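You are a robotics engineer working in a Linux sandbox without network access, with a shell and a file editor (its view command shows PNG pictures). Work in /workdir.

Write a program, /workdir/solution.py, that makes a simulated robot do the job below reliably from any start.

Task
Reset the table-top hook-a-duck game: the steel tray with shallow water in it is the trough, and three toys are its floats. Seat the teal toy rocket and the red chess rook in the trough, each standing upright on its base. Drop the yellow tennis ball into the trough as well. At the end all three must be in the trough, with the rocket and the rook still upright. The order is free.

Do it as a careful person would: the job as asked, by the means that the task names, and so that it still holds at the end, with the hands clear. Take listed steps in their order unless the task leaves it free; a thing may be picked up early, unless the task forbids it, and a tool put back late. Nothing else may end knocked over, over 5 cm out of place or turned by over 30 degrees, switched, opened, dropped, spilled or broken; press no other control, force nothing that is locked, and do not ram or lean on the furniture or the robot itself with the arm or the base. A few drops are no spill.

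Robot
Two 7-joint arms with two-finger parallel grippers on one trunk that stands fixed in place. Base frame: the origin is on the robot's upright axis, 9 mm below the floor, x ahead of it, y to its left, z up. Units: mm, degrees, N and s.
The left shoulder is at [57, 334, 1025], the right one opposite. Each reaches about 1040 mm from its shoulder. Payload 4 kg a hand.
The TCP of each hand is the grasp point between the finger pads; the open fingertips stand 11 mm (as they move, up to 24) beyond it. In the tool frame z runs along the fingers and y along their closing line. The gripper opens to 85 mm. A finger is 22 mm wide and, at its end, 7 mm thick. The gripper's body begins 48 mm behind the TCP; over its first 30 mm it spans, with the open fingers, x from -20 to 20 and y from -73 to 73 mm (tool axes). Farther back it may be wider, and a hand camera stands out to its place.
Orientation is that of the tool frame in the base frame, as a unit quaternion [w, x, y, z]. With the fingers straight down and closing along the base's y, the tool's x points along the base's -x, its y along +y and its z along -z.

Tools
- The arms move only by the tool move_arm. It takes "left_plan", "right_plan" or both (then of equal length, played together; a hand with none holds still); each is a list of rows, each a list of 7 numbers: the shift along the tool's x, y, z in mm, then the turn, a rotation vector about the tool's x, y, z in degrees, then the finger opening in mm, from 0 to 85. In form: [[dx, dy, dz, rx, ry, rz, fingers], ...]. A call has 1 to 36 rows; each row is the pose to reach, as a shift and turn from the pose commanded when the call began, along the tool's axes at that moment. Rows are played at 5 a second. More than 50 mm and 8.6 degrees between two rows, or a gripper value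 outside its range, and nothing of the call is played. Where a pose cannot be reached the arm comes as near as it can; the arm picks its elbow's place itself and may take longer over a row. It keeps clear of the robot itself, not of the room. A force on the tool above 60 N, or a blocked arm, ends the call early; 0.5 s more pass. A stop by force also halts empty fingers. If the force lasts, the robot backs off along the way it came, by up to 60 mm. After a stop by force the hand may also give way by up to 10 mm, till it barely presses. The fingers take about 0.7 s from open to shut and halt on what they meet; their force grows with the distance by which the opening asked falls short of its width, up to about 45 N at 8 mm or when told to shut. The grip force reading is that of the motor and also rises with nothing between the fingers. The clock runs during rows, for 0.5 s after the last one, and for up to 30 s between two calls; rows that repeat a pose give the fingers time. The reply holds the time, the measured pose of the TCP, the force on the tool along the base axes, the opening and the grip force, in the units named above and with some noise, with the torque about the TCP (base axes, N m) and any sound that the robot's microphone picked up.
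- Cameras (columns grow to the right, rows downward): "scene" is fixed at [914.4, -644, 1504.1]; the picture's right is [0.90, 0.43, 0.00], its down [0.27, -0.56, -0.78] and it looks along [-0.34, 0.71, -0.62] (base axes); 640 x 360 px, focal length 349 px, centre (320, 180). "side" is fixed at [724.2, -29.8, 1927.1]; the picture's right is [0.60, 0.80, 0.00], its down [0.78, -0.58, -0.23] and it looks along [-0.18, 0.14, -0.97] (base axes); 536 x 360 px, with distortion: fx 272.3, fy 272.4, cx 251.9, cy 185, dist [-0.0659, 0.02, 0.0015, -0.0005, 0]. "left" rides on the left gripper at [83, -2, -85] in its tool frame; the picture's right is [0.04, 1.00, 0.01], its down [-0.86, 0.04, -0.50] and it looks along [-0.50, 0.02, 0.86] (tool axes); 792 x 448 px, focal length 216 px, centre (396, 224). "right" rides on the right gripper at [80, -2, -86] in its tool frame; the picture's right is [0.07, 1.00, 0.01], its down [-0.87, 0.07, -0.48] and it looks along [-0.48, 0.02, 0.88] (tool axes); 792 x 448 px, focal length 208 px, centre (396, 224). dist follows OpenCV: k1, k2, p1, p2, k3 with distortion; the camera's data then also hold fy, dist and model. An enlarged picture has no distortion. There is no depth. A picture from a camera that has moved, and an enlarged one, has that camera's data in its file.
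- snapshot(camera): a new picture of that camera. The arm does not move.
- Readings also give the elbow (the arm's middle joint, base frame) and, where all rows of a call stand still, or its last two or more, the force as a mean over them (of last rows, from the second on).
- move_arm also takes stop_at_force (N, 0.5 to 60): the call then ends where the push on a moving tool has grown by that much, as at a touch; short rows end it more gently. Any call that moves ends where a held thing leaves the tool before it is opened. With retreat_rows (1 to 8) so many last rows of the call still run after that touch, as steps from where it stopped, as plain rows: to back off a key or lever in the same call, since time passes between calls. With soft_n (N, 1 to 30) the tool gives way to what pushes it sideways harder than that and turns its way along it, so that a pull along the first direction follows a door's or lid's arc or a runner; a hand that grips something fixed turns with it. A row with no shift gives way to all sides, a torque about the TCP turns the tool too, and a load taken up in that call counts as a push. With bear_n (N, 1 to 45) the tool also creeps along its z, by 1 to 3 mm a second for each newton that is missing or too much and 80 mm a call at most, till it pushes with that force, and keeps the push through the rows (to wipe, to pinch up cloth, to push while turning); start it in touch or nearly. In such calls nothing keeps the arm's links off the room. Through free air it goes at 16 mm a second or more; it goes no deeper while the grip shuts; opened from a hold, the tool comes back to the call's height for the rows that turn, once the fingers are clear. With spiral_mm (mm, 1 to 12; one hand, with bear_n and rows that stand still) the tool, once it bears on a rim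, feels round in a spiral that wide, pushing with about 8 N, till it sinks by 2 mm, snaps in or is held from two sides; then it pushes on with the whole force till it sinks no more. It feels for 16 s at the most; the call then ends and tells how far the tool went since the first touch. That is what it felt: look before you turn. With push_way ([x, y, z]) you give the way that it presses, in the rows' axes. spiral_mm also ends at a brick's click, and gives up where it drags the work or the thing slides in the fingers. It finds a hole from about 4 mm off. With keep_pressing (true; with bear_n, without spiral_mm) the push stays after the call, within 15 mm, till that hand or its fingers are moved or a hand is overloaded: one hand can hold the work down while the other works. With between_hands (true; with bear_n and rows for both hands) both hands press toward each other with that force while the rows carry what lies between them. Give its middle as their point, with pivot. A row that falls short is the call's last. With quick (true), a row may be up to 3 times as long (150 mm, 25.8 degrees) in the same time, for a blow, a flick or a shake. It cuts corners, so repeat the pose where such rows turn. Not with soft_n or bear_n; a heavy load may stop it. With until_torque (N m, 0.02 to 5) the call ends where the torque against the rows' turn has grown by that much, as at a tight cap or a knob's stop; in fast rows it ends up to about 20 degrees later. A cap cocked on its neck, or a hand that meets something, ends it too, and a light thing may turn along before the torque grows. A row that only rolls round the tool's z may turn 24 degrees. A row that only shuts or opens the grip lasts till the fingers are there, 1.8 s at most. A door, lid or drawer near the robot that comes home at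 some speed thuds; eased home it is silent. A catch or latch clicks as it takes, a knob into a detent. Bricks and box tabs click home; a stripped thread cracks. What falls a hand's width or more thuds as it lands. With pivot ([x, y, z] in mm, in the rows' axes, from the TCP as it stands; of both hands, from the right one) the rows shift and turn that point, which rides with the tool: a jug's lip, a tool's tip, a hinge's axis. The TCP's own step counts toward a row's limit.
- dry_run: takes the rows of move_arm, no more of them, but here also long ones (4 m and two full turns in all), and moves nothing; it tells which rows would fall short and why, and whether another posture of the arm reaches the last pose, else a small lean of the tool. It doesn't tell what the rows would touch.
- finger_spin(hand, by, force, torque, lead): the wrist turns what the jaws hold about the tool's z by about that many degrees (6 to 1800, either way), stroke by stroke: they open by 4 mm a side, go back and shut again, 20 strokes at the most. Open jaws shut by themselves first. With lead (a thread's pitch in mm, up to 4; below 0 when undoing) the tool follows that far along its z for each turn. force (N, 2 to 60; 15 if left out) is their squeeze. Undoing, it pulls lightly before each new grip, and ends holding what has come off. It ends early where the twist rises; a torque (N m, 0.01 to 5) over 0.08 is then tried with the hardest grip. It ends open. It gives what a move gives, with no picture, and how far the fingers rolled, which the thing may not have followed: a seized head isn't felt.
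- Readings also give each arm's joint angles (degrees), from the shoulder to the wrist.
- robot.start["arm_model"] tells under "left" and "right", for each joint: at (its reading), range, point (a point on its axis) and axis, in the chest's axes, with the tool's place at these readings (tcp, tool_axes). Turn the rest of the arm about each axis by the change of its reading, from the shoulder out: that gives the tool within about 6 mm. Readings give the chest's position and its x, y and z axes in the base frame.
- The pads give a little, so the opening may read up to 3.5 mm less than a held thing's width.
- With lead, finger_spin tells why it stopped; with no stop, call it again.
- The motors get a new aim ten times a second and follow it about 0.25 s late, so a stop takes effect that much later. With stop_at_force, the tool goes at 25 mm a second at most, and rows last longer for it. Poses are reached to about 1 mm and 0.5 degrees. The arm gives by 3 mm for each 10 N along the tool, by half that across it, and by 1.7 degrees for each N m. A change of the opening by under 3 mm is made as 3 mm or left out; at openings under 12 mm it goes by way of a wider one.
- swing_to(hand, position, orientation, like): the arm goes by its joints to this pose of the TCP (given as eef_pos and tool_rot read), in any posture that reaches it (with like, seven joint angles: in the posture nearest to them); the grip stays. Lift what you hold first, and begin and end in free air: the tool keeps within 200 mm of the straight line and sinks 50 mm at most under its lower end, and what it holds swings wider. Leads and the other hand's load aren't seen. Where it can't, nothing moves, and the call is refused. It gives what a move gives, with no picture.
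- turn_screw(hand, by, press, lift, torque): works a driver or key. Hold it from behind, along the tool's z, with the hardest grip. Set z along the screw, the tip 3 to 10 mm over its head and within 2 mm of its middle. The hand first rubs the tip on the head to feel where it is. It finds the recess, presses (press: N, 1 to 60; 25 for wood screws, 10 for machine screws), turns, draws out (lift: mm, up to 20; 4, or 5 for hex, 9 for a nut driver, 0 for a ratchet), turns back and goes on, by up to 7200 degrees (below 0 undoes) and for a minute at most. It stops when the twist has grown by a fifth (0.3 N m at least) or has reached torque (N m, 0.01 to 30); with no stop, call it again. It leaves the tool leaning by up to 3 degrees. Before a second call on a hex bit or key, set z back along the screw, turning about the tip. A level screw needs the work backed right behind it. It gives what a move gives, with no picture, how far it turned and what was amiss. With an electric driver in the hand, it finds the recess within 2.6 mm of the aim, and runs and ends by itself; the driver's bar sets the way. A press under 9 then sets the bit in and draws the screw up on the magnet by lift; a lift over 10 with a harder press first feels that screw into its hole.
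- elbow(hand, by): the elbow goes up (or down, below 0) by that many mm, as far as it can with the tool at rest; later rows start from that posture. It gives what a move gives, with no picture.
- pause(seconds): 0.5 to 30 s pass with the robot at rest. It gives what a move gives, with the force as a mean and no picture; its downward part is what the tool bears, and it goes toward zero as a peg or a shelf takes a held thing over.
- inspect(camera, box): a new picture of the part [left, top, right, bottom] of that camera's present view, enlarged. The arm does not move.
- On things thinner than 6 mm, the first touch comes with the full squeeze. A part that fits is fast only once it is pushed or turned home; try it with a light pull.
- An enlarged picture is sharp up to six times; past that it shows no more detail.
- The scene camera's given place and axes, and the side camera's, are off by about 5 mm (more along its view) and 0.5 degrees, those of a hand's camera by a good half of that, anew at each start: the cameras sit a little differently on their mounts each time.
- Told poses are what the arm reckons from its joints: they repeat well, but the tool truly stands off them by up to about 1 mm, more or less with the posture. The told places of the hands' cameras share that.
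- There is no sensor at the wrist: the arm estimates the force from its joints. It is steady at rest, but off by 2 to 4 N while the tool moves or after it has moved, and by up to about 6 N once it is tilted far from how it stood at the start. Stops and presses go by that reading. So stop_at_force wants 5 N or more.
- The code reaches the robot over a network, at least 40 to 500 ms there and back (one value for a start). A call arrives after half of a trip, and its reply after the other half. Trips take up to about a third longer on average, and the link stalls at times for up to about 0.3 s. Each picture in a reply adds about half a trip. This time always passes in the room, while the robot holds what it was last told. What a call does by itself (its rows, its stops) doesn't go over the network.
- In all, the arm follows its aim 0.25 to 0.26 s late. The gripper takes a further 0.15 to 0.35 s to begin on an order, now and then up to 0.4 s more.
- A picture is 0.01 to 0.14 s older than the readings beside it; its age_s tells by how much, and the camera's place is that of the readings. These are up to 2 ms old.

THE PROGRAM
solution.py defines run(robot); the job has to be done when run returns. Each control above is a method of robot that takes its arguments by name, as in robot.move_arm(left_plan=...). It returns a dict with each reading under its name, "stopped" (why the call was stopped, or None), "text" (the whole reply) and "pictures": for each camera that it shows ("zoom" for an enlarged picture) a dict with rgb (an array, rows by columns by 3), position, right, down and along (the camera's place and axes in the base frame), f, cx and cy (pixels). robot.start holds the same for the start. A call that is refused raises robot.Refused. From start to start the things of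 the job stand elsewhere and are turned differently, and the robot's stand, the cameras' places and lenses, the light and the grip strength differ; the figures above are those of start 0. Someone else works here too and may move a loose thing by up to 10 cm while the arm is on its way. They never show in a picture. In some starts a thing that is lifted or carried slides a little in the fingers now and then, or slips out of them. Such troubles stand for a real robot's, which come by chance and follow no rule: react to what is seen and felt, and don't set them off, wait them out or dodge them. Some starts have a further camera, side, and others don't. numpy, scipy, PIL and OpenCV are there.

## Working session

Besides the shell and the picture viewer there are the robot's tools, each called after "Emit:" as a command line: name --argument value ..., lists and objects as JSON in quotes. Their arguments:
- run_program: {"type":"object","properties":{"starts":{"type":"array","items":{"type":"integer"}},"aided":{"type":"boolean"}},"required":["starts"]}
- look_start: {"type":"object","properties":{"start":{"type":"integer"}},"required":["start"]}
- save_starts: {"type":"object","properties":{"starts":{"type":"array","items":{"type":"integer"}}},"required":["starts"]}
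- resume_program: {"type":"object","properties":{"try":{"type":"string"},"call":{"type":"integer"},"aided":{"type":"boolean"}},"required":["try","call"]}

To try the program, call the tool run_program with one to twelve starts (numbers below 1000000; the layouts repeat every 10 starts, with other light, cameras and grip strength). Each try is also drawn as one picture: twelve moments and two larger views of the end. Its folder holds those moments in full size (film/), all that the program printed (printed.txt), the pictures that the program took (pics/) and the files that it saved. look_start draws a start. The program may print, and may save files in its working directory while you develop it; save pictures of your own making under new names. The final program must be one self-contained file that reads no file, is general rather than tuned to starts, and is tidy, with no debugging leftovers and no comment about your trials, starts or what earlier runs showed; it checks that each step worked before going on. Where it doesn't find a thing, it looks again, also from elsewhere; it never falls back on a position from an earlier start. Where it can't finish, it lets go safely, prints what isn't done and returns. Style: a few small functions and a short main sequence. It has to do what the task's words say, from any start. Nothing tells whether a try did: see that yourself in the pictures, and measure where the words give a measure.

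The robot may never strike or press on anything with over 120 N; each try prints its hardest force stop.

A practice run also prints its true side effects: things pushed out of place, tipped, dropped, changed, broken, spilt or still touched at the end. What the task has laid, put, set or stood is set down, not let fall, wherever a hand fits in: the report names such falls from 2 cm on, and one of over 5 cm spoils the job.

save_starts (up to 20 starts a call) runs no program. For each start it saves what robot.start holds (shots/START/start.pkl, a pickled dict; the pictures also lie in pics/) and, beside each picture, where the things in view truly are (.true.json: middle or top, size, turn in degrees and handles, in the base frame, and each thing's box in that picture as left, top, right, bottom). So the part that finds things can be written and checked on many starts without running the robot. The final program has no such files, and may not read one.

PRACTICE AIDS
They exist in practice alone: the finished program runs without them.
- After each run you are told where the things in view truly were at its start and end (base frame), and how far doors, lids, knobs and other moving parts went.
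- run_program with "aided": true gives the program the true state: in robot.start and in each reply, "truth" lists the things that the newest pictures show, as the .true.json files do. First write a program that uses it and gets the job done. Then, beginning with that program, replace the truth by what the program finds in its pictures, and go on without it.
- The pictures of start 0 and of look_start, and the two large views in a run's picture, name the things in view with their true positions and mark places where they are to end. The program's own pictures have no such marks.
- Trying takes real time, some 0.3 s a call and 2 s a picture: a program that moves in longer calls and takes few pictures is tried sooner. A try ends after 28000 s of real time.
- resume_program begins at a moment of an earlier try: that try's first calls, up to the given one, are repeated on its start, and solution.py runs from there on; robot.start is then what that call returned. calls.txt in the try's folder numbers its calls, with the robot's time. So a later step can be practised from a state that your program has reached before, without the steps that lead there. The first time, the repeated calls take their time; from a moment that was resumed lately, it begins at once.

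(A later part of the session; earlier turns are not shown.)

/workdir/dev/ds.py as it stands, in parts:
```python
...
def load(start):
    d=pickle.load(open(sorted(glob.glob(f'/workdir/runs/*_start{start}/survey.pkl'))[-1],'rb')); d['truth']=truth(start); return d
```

Emit:
run_program --starts '[140,141,142,143,144,145,146,147,148,149]'

```text
start 140: the program ran to its end; ended at 251 s after 174 calls; force stops 0; side effects: none; picture: runs/020_start140/film.png
truly, at the start (base frame, mm): toy rocket middle [857.0, 151.0, 789.0], turned 121.0 degrees; wash tank top [707.0, 9.0, 745.0], turned -97.0 degrees; chess rook middle [656.0, -111.0, 770.0], turned -53.0 degrees; tennis ball middle [897.0, -168.0, 779.0], turned 71.0 degrees; steel wash tank middle [707.0, 9.0, 777.0], turned -7.0 degrees; biscuit box middle [671.0, -316.0, 818.0], turned 71.0 degrees; packing list middle [682.0, -297.0, 742.0], its own corners [[546.0, -185.0, 742.0], [532.0, -389.0, 743.0], [819.0, -409.0, 743.0], [833.0, -205.0, 742.0]], 100% lying open
truly, at the end (base frame, mm): toy rocket middle [742.0, 27.0, 794.0], turned 114.0 degrees; wash tank top [707.0, 9.0, 745.0], turned -97.0 degrees; chess rook middle [734.0, -22.0, 775.0], turned -122.0 degrees; tennis ball middle [678.0, 11.0, 779.0], turned 95.0 degrees; steel wash tank middle [707.0, 9.0, 777.0], turned -7.0 degrees
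truly, parts that move: filament printer power switch turns from -7 (shut) to 7 (open) degrees: -7 at the start, -7 to -7 on the way, -7 at the end; filament printer print key slides from 0 (shut) to 2 (open) mm: -0 at the start, -0 to -0 on the way, -0 at the end; photo printer power key slides from 0 (shut) to 2 (open) mm: -0 at the start, -0 to -0 on the way, -0 at the end; photo printer output flap turns from 0 (shut) to 90 (open) degrees: 0 at the start, 0 to 0 on the way, 0 at the end; filament printer head slides from 0 (shut) to 146 (open) mm: 0 at the start, 0 to 0 on the way, 0 at the end; photo printer print key slides from 0 (shut) to 2 (open) mm: -0 at the start, -0 to -0 on the way, -0 at the end
Done: all three toys are in the trough.

start 141: the program ran to its end; ended at 257 s after 195 calls; force stops 0; side effects: none; picture: runs/020_start141/film.png
truly, at the start (base frame, mm): toy rocket middle [639.0, 258.0, 709.0], turned -87.0 degrees; wash tank top [683.0, 53.0, 669.0], turned 17.0 degrees; chess rook middle [571.0, -70.0, 692.0], turned -100.0 degrees; tennis ball middle [873.0, -159.0, 702.0], turned -144.0 degrees; steel wash tank middle [683.0, 53.0, 698.0], turned 107.0 degrees; washing-up liquid middle [810.0, 280.0, 768.0], turned 169.0 degrees; packing list middle [658.0, -272.0, 667.0], its own corners [[526.0, -162.0, 667.0], [510.0, -360.0, 667.0], [790.0, -382.0, 667.0], [806.0, -184.0, 667.0]], 100% lying open; sweet bag middle [605.0, 495.0, 634.0], turned -76.0 degrees
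truly, at the end (base frame, mm): toy rocket middle [652.0, 81.0, 712.0], turned -82.0 degrees; wash tank top [683.0, 53.0, 669.0], turned 17.0 degrees; chess rook middle [699.0, 88.0, 695.0], turned -56.0 degrees; tennis ball middle [692.0, 26.0, 702.0], turned -84.0 degrees; steel wash tank middle [683.0, 53.0, 698.0], turned 107.0 degrees
truly, parts that move: photo printer power key slides from 0 (shut) to 2 (open) mm: -0 at the start, -0 to -0 on the way, -0 at the end; photo printer print key slides from 0 (shut) to 2 (open) mm: -0 at the start, -0 to -0 on the way, -0 at the end; filament printer power switch turns from -7 (shut) to 7 (open) degrees: -7 at the start, -7 to -7 on the way, -7 at the end; filament printer print key slides from 0 (shut) to 2 (open) mm: -0 at the start, -0 to -0 on the way, -0 at the end; photo printer output flap turns from 0 (shut) to 90 (open) degrees: 0 at the start, 0 to 0 on the way, 0 at the end; filament printer gantry slides from -113 (shut) to 18 (open) mm: -0.5 at the start, -0.5 to -0.5 on the way, -0.5 at the end
Picking the rocket up: the rocket isn't between the fingers
Done: all three toys are in the trough.

start 142: the program ran to its end; ended at 249 s after 161 calls; force stops 0; side effects: none; picture: runs/020_start142/film.png
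truly, at the start (base frame, mm): toy rocket middle [547.0, 415.0, 777.0], turned -163.0 degrees; wash tank top [733.0, 229.0, 733.0], turned 102.0 degrees; chess rook middle [567.0, 118.0, 758.0], turned 175.0 degrees; tennis ball middle [913.0, 31.0, 766.0], turned 138.0 degrees; steel wash tank middle [733.0, 229.0, 765.0], turned -168.0 degrees; craft vinyl roll middle [752.0, 439.0, 886.0], turned 16.0 degrees; sweet bag middle [530.0, 582.0, 695.0], turned -56.0 degrees; sugar box middle [743.0, -74.0, 806.0], turned 26.0 degrees
truly, at the end (base frame, mm): toy rocket middle [772.0, 213.0, 781.0], turned -105.0 degrees; wash tank top [733.0, 229.0, 733.0], turned 102.0 degrees; chess rook middle [756.0, 261.0, 762.0], turned -155.0 degrees; tennis ball middle [706.0, 223.0, 766.0], turned -165.0 degrees; steel wash tank middle [733.0, 229.0, 765.0], turned -168.0 degrees
truly, parts that move: filament printer power switch turns from -7 (shut) to 7 (open) degrees: -7 at the start, -7 to -7 on the way, -7 at the end; filament printer head slides from 0 (shut) to 144 (open) mm: 0 at the start, 0 to 0 on the way, 0 at the end; filament printer print key slides from 0 (shut) to 2 (open) mm: -0 at the start, -0 to -0 on the way, -0 at the end; photo printer output flap turns from 0 (shut) to 90 (open) degrees: 0 at the start, 0 to 0 on the way, 0 at the end; photo printer power key slides from 0 (shut) to 2 (open) mm: -0 at the start, -0 to -0 on the way, -0 at the end; photo printer print key slides from 0 (shut) to 2 (open) mm: -0 at the start, -0 to -0 on the way, -0 at the end; filament printer bed slides from -29 (shut) to 29 (open) mm: 0 at the start, 0 to 0 on the way, 0 at the end
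Done: all three toys are in the trough.

start 143: the program ran to its end; ended at 246 s after 175 calls; force stops 0; side effects: none; picture: runs/020_start143/film.png
truly, at the start (base frame, mm): toy rocket middle [532.0, 96.0, 783.0], turned 120.0 degrees; wash tank top [615.0, 282.0, 739.0], turned 116.0 degrees; chess rook middle [676.0, -36.0, 764.0], turned -45.0 degrees; tennis ball middle [859.0, -90.0, 770.0], turned -9.0 degrees; steel wash tank middle [615.0, 282.0, 771.0], turned -154.0 degrees; packing list middle [642.0, -239.0, 736.0], its own corners [[504.0, -141.0, 736.0], [503.0, -336.0, 736.0], [779.0, -337.0, 736.0], [780.0, -142.0, 736.0]], 100% lying open; power brick middle [825.0, -270.0, 752.0], turned -96.0 degrees; ball holder middle [856.0, -95.0, 766.0], turned -79.0 degrees
truly, at the end (base frame, mm): toy rocket middle [638.0, 315.0, 787.0], turned 150.0 degrees; wash tank top [615.0, 282.0, 739.0], turned 116.0 degrees; chess rook middle [652.0, 270.0, 768.0], turned 6.0 degrees; tennis ball middle [589.0, 274.0, 771.0], turned 6.0 degrees; steel wash tank middle [615.0, 282.0, 771.0], turned -154.0 degrees
truly, parts that move: filament printer power switch turns from -7 (shut) to 7 (open) degrees: -7 at the start, -7 to -7 on the way, -7 at the end; filament printer print key slides from 0 (shut) to 2 (open) mm: -0 at the start, -0 to -0 on the way, -0 at the end; photo printer print key slides from 0 (shut) to 2 (open) mm: -0 at the start, -0 to -0 on the way, -0 at the end; photo printer output flap turns from 0 (shut) to 90 (open) degrees: 0 at the start, 0 to 0 on the way, 0 at the end; photo printer power key slides from 0 (shut) to 2 (open) mm: -0 at the start, -0 to -0 on the way, -0 at the end; filament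 printer gantry slides from -125 (shut) to 20 (open) mm: -0.5 at the start, -0.5 to -0.5 on the way, -0.5 at the end
Done: all three toys are in the trough.

start 144: the program ran to its end; ended at 234 s after 164 calls; force stops 0; side effects: none; picture: runs/020_start144/film.png
truly, at the start (base frame, mm): toy rocket middle [770.0, 274.0, 791.0], turned -82.0 degrees; wash tank top [626.0, 178.0, 746.0], turned -10.0 degrees; chess rook middle [702.0, -64.0, 771.0], turned -179.0 degrees; tennis ball middle [917.0, -153.0, 782.0], turned -89.0 degrees; steel wash tank middle [626.0, 178.0, 778.0], turned 80.0 degrees; biscuit box middle [730.0, -289.0, 819.0], turned -108.0 degrees
truly, at the end (base frame, mm): toy rocket middle [598.0, 147.0, 795.0], turned -81.0 degrees; wash tank top [626.0, 178.0, 746.0], turned -10.0 degrees; chess rook middle [650.0, 137.0, 775.0], turned -157.0 degrees; tennis ball middle [632.0, 207.0, 782.0], turned -29.0 degrees; steel wash tank middle [626.0, 178.0, 778.0], turned 80.0 degrees
truly, parts that move: filament printer power switch turns from -7 (shut) to 7 (open) degrees: -7 at the start, -7 to -7 on the way, -7 at the end; filament printer print key slides from 0 (shut) to 2 (open) mm: -0 at the start, -0 to -0 on the way, -0 at the end; photo printer output flap turns from 0 (shut) to 90 (open) degrees: 0 at the start, 0 to 0 on the way, 0 at the end
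Done: all three toys are in the trough.

start 145: the program ran to its end; ended at 299 s after 165 calls; force stops 0; side effects: none; picture: runs/020_start145/film.png
truly, at the start (base frame, mm): toy rocket middle [631.0, 375.0, 787.0], turned 34.0 degrees; wash tank top [679.0, 133.0, 742.0], turned -151.0 degrees; chess rook middle [546.0, -80.0, 767.0], turned -135.0 degrees; tennis ball middle [901.0, -72.0, 777.0], turned 86.0 degrees; steel wash tank middle [679.0, 133.0, 774.0], turned -61.0 degrees; spray primer can middle [617.0, -181.0, 826.0], turned -153.0 degrees; lid middle [757.0, -180.0, 871.0], turned 155.0 degrees; jar of beetroot middle [757.0, -180.0, 807.0], turned 155.0 degrees; packing list middle [677.0, -235.0, 739.0], its own corners [[521.0, -132.0, 739.0], [528.0, -347.0, 739.0], [833.0, -337.0, 739.0], [826.0, -122.0, 739.0]], 100% lying open
truly, at the end (base frame, mm): toy rocket middle [641.0, 151.0, 791.0], turned 33.0 degrees; wash tank top [679.0, 133.0, 742.0], turned -151.0 degrees; chess rook middle [684.0, 181.0, 772.0], turned 26.0 degrees; tennis ball middle [697.0, 114.0, 777.0], turned 78.0 degrees; steel wash tank middle [679.0, 133.0, 774.0], turned -61.0 degrees
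truly, parts that move: photo printer power key slides from 0 (shut) to 2 (open) mm: -0 at the start, -0 to -0 on the way, -0 at the end; photo printer print key slides from 0 (shut) to 2 (open) mm: -0 at the start, -0 to -0 on the way, -0 at the end; filament printer power switch turns from -7 (shut) to 7 (open) degrees: -7 at the start, -7 to -7 on the way, -7 at the end; photo printer output flap turns from 0 (shut) to 90 (open) degrees: 0 at the start, 0 to 0 on the way, 0 at the end; filament printer print key slides from 0 (shut) to 2 (open) mm: -0 at the start, -0 to -0 on the way, -0 at the end
Done: all three toys are in the trough.

start 146: the program ran to its end; ended at 448 s after 239 calls; force stops 0; side effects: none; picture: runs/020_start146/film.png
truly, at the start (base frame, mm): toy rocket middle [754.0, 390.0, 766.0], turned 21.0 degrees; wash tank top [756.0, 225.0, 722.0], turned 16.0 degrees; chess rook middle [742.0, -107.0, 747.0], turned 155.0 degrees; tennis ball middle [886.0, -107.0, 758.0], turned 97.0 degrees; steel wash tank middle [756.0, 225.0, 754.0], turned 106.0 degrees; craft vinyl roll middle [625.0, -59.0, 872.0], turned 166.0 degrees; lid middle [725.0, 26.0, 861.0], turned 28.0 degrees; smoothie bottle middle [725.0, 26.0, 792.0], turned 28.0 degrees
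truly, at the end (base frame, mm): toy rocket middle [727.0, 251.0, 770.0], turned 22.0 degrees; wash tank top [757.0, 225.0, 722.0], turned 16.0 degrees; chess rook middle [776.0, 268.0, 751.0], turned -162.0 degrees; tennis ball middle [769.0, 195.0, 758.0], turned 36.0 degrees; steel wash tank middle [757.0, 225.0, 754.0], turned 106.0 degrees
truly, parts that move: filament printer print key slides from 0 (shut) to 2 (open) mm: -0 at the start, -0 to -0 on the way, -0 at the end; filament printer power switch turns from -7 (shut) to 7 (open) degrees: -7 at the start, -7 to -7 on the way, -7 at the end; photo printer power key slides from 0 (shut) to 2 (open) mm: -0 at the start, -0 to -0 on the way, -0 at the end; photo printer output flap turns from 0 (shut) to 90 (open) degrees: 0 at the start, 0 to 0 on the way, 0 at the end; filament printer head slides from 0 (shut) to 156 (open) mm: 0 at the start, 0 to 0 on the way, 0 at the end; photo printer print key slides from 0 (shut) to 2 (open) mm: -0 at the start, -0 to -0 on the way, -0 at the end
Done: all three toys are in the trough.

start 147: the program ran to its end; ended at 311 s after 169 calls; force stops 0; side effects: none; picture: runs/020_start147/film.png
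truly, at the start (base frame, mm): toy rocket middle [857.0, 342.0, 852.0], turned 125.0 degrees; wash tank top [798.0, 172.0, 804.0], turned 114.0 degrees; chess rook middle [806.0, -36.0, 831.0], turned -132.0 degrees; tennis ball middle [904.0, -166.0, 840.0], turned 105.0 degrees; steel wash tank middle [798.0, 172.0, 839.0], turned -156.0 degrees; resin bottle middle [614.0, -39.0, 847.0], turned 178.0 degrees
truly, at the end (base frame, mm): toy rocket middle [822.0, 207.0, 857.0], turned -169.0 degrees; wash tank top [798.0, 172.0, 804.0], turned 114.0 degrees; chess rook middle [844.0, 158.0, 836.0], turned -142.0 degrees; tennis ball middle [772.0, 154.0, 841.0], turned 127.0 degrees; steel wash tank middle [798.0, 172.0, 839.0], turned -156.0 degrees; headset cord middle [664.0, -594.0, 857.0]
truly, parts that move: filament printer power switch turns from -7 (shut) to 7 (open) degrees: -7 at the start, -7 to -7 on the way, -7 at the end; filament printer print key slides from 0 (shut) to 2 (open) mm: -0 at the start, -0 to -0 on the way, -0 at the end; photo printer power key slides from 0 (shut) to 2 (open) mm: -0 at the start, -0 to -0 on the way, -0 at the end; photo printer print key slides from 0 (shut) to 2 (open) mm: -0 at the start, -0 to -0 on the way, -0 at the end; filament printer bed slides from -32 (shut) to 32 (open) mm: 0 at the start, 0 to 0 on the way, 0 at the end; photo printer output flap turns from 0 (shut) to 90 (open) degrees: 0 at the start, 0 to 0 on the way, 0 at the end; filament printer head slides from 0 (shut) to 161 (open) mm: 0 at the start, 0 to 0 on the way, 0 at the end
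Picking the rook up: the rook isn't between the fingers
Done: all three toys are in the trough.

start 148: the program ran to its end; ended at 268 s after 190 calls; force stops 0; side effects: none; picture: runs/020_start148/film.png
truly, at the start (base frame, mm): toy rocket middle [599.0, 319.0, 783.0], turned -88.0 degrees; wash tank top [642.0, 74.0, 739.0], turned 74.0 degrees; chess rook middle [645.0, -44.0, 764.0], turned 30.0 degrees; tennis ball middle [867.0, -100.0, 772.0], turned -70.0 degrees; steel wash tank middle [642.0, 74.0, 771.0], turned 164.0 degrees; craft vinyl roll middle [728.0, -269.0, 891.0], turned -129.0 degrees; packing list middle [666.0, -236.0, 737.0], its own corners [[523.0, -142.0, 737.0], [530.0, -340.0, 737.0], [809.0, -330.0, 740.0], [803.0, -133.0, 736.0]], 100% lying open
truly, at the end (base frame, mm): toy rocket middle [678.0, 85.0, 787.0], turned -83.0 degrees; wash tank top [642.0, 74.0, 739.0], turned 74.0 degrees; chess rook middle [662.0, 39.0, 768.0], turned 28.0 degrees; tennis ball middle [616.0, 80.0, 772.0], turned -64.0 degrees; steel wash tank middle [642.0, 74.0, 771.0], turned 164.0 degrees
truly, parts that move: filament printer power switch turns from -7 (shut) to 7 (open) degrees: -7 at the start, -7 to -7 on the way, -7 at the end; filament printer print key slides from 0 (shut) to 2 (open) mm: -0 at the start, -0 to -0 on the way, -0 at the end; photo printer power key slides from 0 (shut) to 2 (open) mm: -0 at the start, -0 to -0 on the way, -0 at the end; photo printer print key slides from 0 (shut) to 2 (open) mm: -0 at the start, -0 to -0 on the way, -0 at the end; photo printer output flap turns from 0 (shut) to 90 (open) degrees: 0 at the start, 0 to 0 on the way, 0 at the end
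Picking the rook up: the rook isn't between the fingers
Done: all three toys are in the trough.

start 149: the program ran to its end; ended at 247 s after 165 calls; force stops 0; side effects: none; picture: runs/020_start149/film.png
truly, at the start (base frame, mm): toy rocket middle [616.0, 215.0, 699.0], turned -5.0 degrees; wash tank top [635.0, 70.0, 660.0], turned -86.0 degrees; chess rook middle [665.0, -34.0, 682.0], turned 82.0 degrees; tennis ball middle [912.0, -64.0, 692.0], turned -56.0 degrees; steel wash tank middle [635.0, 70.0, 689.0], turned 4.0 degrees; packing list middle [707.0, -206.0, 658.0], its own corners [[569.0, -110.0, 658.0], [570.0, -304.0, 658.0], [845.0, -303.0, 658.0], [844.0, -109.0, 657.0]], 100% lying open
truly, at the end (base frame, mm): toy rocket middle [672.0, 52.0, 703.0], turned -13.0 degrees; wash tank top [635.0, 70.0, 660.0], turned -86.0 degrees; chess rook middle [665.0, 102.0, 686.0], turned 41.0 degrees; tennis ball middle [609.0, 69.0, 692.0], turned -49.0 degrees; steel wash tank middle [635.0, 70.0, 689.0], turned 4.0 degrees
truly, parts that move: filament printer power switch turns from -7 (shut) to 7 (open) degrees: -7 at the start, -7 to -7 on the way, -7 at the end; filament printer print key slides from 0 (shut) to 2 (open) mm: -0 at the start, -0 to -0 on the way, -0 at the end; photo printer power key slides from 0 (shut) to 2 (open) mm: -0 at the start, -0 to -0 on the way, -0 at the end; photo printer print key slides from 0 (shut) to 2 (open) mm: -0 at the start, -0 to -0 on the way, -0 at the end
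Done: all three toys are in the trough.
```

```bash
cd /workdir; cp solution.py dev/final_020.py; ls runs/020_start141 runs/020_start141/film; cat dev/pics.py; grep -n "" runs/020_start141/calls.txt | sed -n 75,125p | cut -c1-150
```

```text
runs/020_start141:
calls.txt
film
film.png
pics
printed.txt
solution.py

runs/020_start141/film:
00_0s.png
01_17s.png
02_34s.png
03_46s.png
04_61s.png
05_108s.png
06_131s.png
07_149s.png
08_171s.png
09_194s.png
10_232s.png
11_257s.png
import cv2,glob,numpy as np,sys
run=sys.argv[1]; ns=[int(a) for a in sys.argv[2:]]
fs=sorted(glob.glob(f'/workdir/runs/{run}/pics/*zoom.png'))
ins=[int(c.split()[0]) for c in open(f'/workdir/runs/{run}/calls.txt') if c.split()[-1]=='inspect']
ims=[cv2.resize(cv2.imread(fs[ins.index(n)]),(420,238)) for n in ns]
while len(ims)%3: ims.append(0*ims[0])
cv2.imwrite('/tmp/o.png',np.vstack([np.hstack(ims[i:i+3]) for i in range(0,len(ims),3)]))
75:75 133.4 s inspect
76:76 133.6 s inspect
77:77 133.7 s inspect
78:78 133.8 s inspect
79:79 134.0 s inspect
80:80 140.7 s move_arm
81:81 140.8 s inspect
82:82 140.9 s inspect
83:83 141.0 s inspect
84:84 141.1 s inspect
85:85 143.1 s move_arm
86:86 144.5 s move_arm
87:87 148.9 s move_arm
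88:88 149.0 s inspect
89:89 151.2 s move_arm
90:90 153.0 s move_arm
91:91 153.1 s inspect
92:92 153.3 s inspect
93:93 153.4 s inspect
94:94 153.6 s inspect
95:95 153.8 s inspect
96:96 153.9 s inspect
97:97 154.0 s inspect
98:98 154.2 s inspect
99:99 154.4 s inspect
100:100 154.5 s inspect
101:101 154.6 s inspect
102:102 154.8 s inspect
103:103 155.0 s inspect
104:104 155.1 s inspect
105:105 155.2 s inspect
106:106 155.4 s inspect
107:107 160.6 s move_arm
108:108 160.6 s inspect
109:109 160.8 s inspect
110:110 160.9 s inspect
111:111 161.1 s inspect
112:112 163.0 s move_arm
113:113 164.4 s move_arm
114:114 168.8 s move_arm
115:115 168.9 s inspect
116:116 170.9 s move_arm
117:117 172.3 s move_arm
118:118 174.5 s move_arm
119:119 177.0 s move_arm
120:120 177.1 s inspect
121:121 177.2 s inspect
122:122 177.4 s inspect
123:123 177.5 s inspect
124:124 177.7 s inspect
125:125 177.8 s inspect
```

View /workdir/runs/020_start146/film.png

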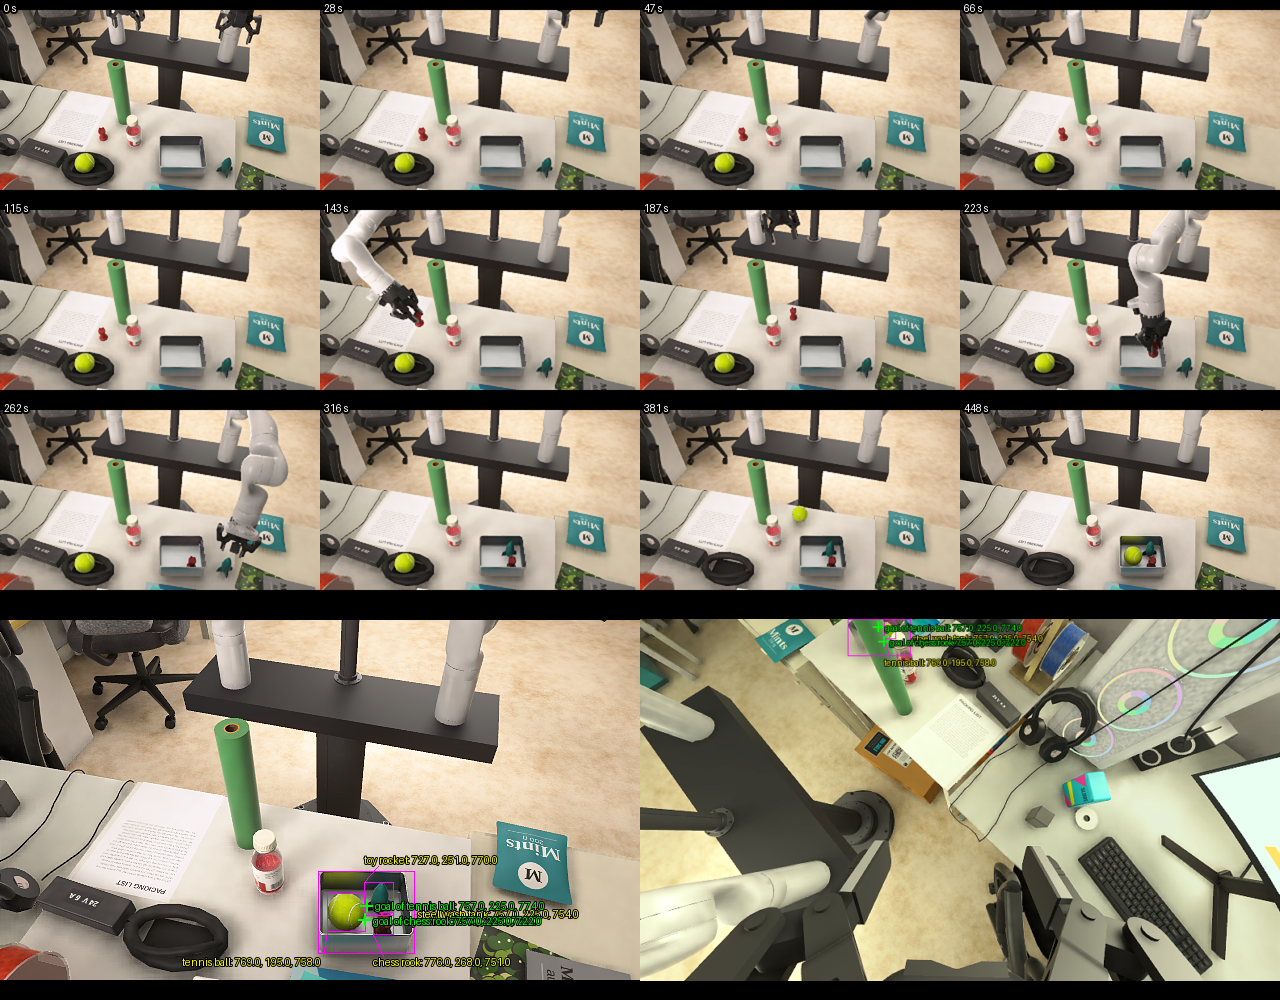

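```bash
cd /workdir && cat > dev/ends.py <<'E'
import cv2,glob,json,sys,numpy as np
run=sys.argv[1]; pos=eval(sys.argv[2])
ims=[]
for s,p in pos.items():
    d=f'/workdir/runs/{run}_start{s}'
    im=cv2.imread(sorted(glob.glob(d+'/film/*.png'))[-1])
    js=sorted(glob.glob(d+'/pics/*scene*.json'))
    c=json.load(open([j for j in js if 'true' not in j][0]))
    l=(np.array(p)-c['position'])@np.array([c['right'],c['down'],c['along']]).T
    u,v=int(c['cx']+c['f']*l[0]/l[2]),int(c['cy']+c['f']*l[1]/l[2])
    im=cv2.copyMakeBorder(im,80,80,80,80,cv2.BORDER_CONSTANT)
    cr=cv2.resize(im[v+80-60:v+80+55,u+80-65:u+80+65],(325,288),interpolation=cv2.INTER_CUBIC)
    cv2.putText(cr,str(s),(5,20),0,.7,(0,0,255),2); ims.append(cr)
while len(ims)%4: ims.append(0*ims[0])
cv2.imwrite('/tmp/ends.png',np.vstack([np.hstack(ims[i:i+4]) for i in range(0,len(ims),4)]))
E
python3 dev/ends.py 020 "{140:(707,9,777),141:(683,53,698),142:(733,229,765),143:(615,282,771),144:(626,178,778),145:(679,133,774),146:(757,225,754),147:(798,172,839),148:(642,74,771),149:(635,70,689)}"
for s in 147 148; do echo $s; awk '{printf "%s:%s ", $1, substr($4,1,1)}' runs/020_start$s/calls.txt | cut -c150-520; echo; done
```

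```text
147
i 33:m 34:i 35:m 36:i 37:m 38:i 39:m 40:i 41:m 42:i 43:s 44:s 45:m 46:i 47:i 48:i 49:i 50:m 51:m 52:m 53:i 54:m 55:m 56:i 57:i 58:i 59:i 60:i 61:i 62:i 63:i 64:i 65:i 66:i 67:m 68:i 69:i 70:i 71:m 72:m 73:m 74:i 75:m 76:m 77:m 78:m 79:i 80:i 81:i 82:i 83:i 84:i 85:m 86:m 87:m 88:m 89:m 90:m 91:i 92:i 93:i 94:i 95:i 96:i 97:m 98:i 99:i 100:i 101:m 102:m 103:m 104:i 105:

148
i 33:m 34:i 35:m 36:i 37:m 38:i 39:m 40:i 41:m 42:i 43:m 44:i 45:m 46:i 47:i 48:i 49:i 50:m 51:m 52:m 53:i 54:m 55:m 56:i 57:i 58:i 59:i 60:i 61:i 62:i 63:i 64:i 65:i 66:i 67:i 68:m 69:i 70:i 71:i 72:i 73:m 74:m 75:m 76:i 77:m 78:m 79:m 80:m 81:i 82:i 83:i 84:i 85:i 86:i 87:i 88:i 89:m 90:m 91:m 92:m 93:m 94:m 95:i 96:i 97:i 98:i 99:i 100:i 101:i 102:i 103:m 104:i 105:
```

View /tmp/ends.png

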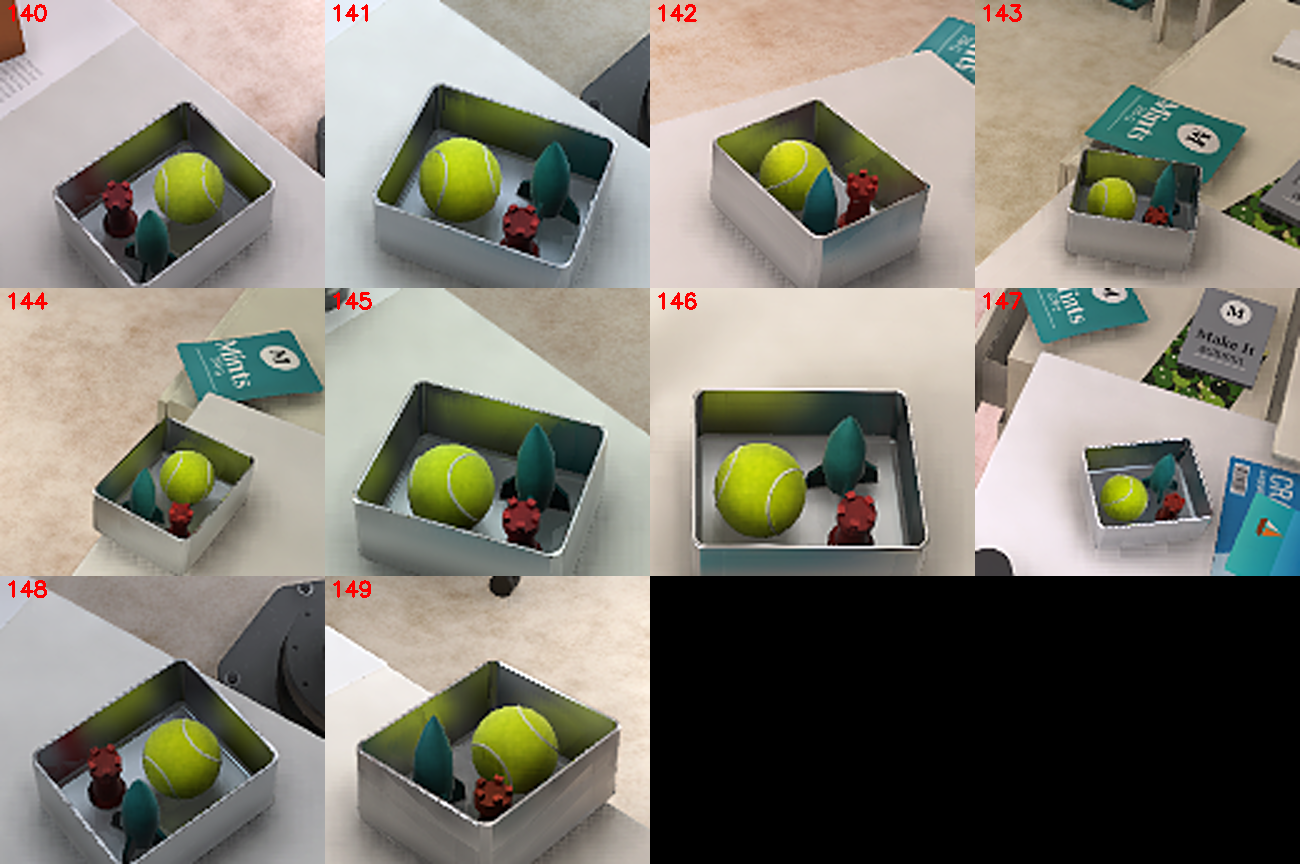

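```bash
cd /workdir && python3 dev/pics.py 020_start141 81 88 95 && cp /tmp/o.png /tmp/a.png; python3 dev/pics.py 020_start147 46 53 59 && cp /tmp/o.png /tmp/b.png; python3 dev/pics.py 020_start148 46 53 60 && cp /tmp/o.png /tmp/c.png; python3 -c "
import cv2,numpy as np
cv2.imwrite('/tmp/o.png',np.vstack([cv2.imread(f'/tmp/{x}.png') for x in 'abc']))"
```

```text
(no output)
```

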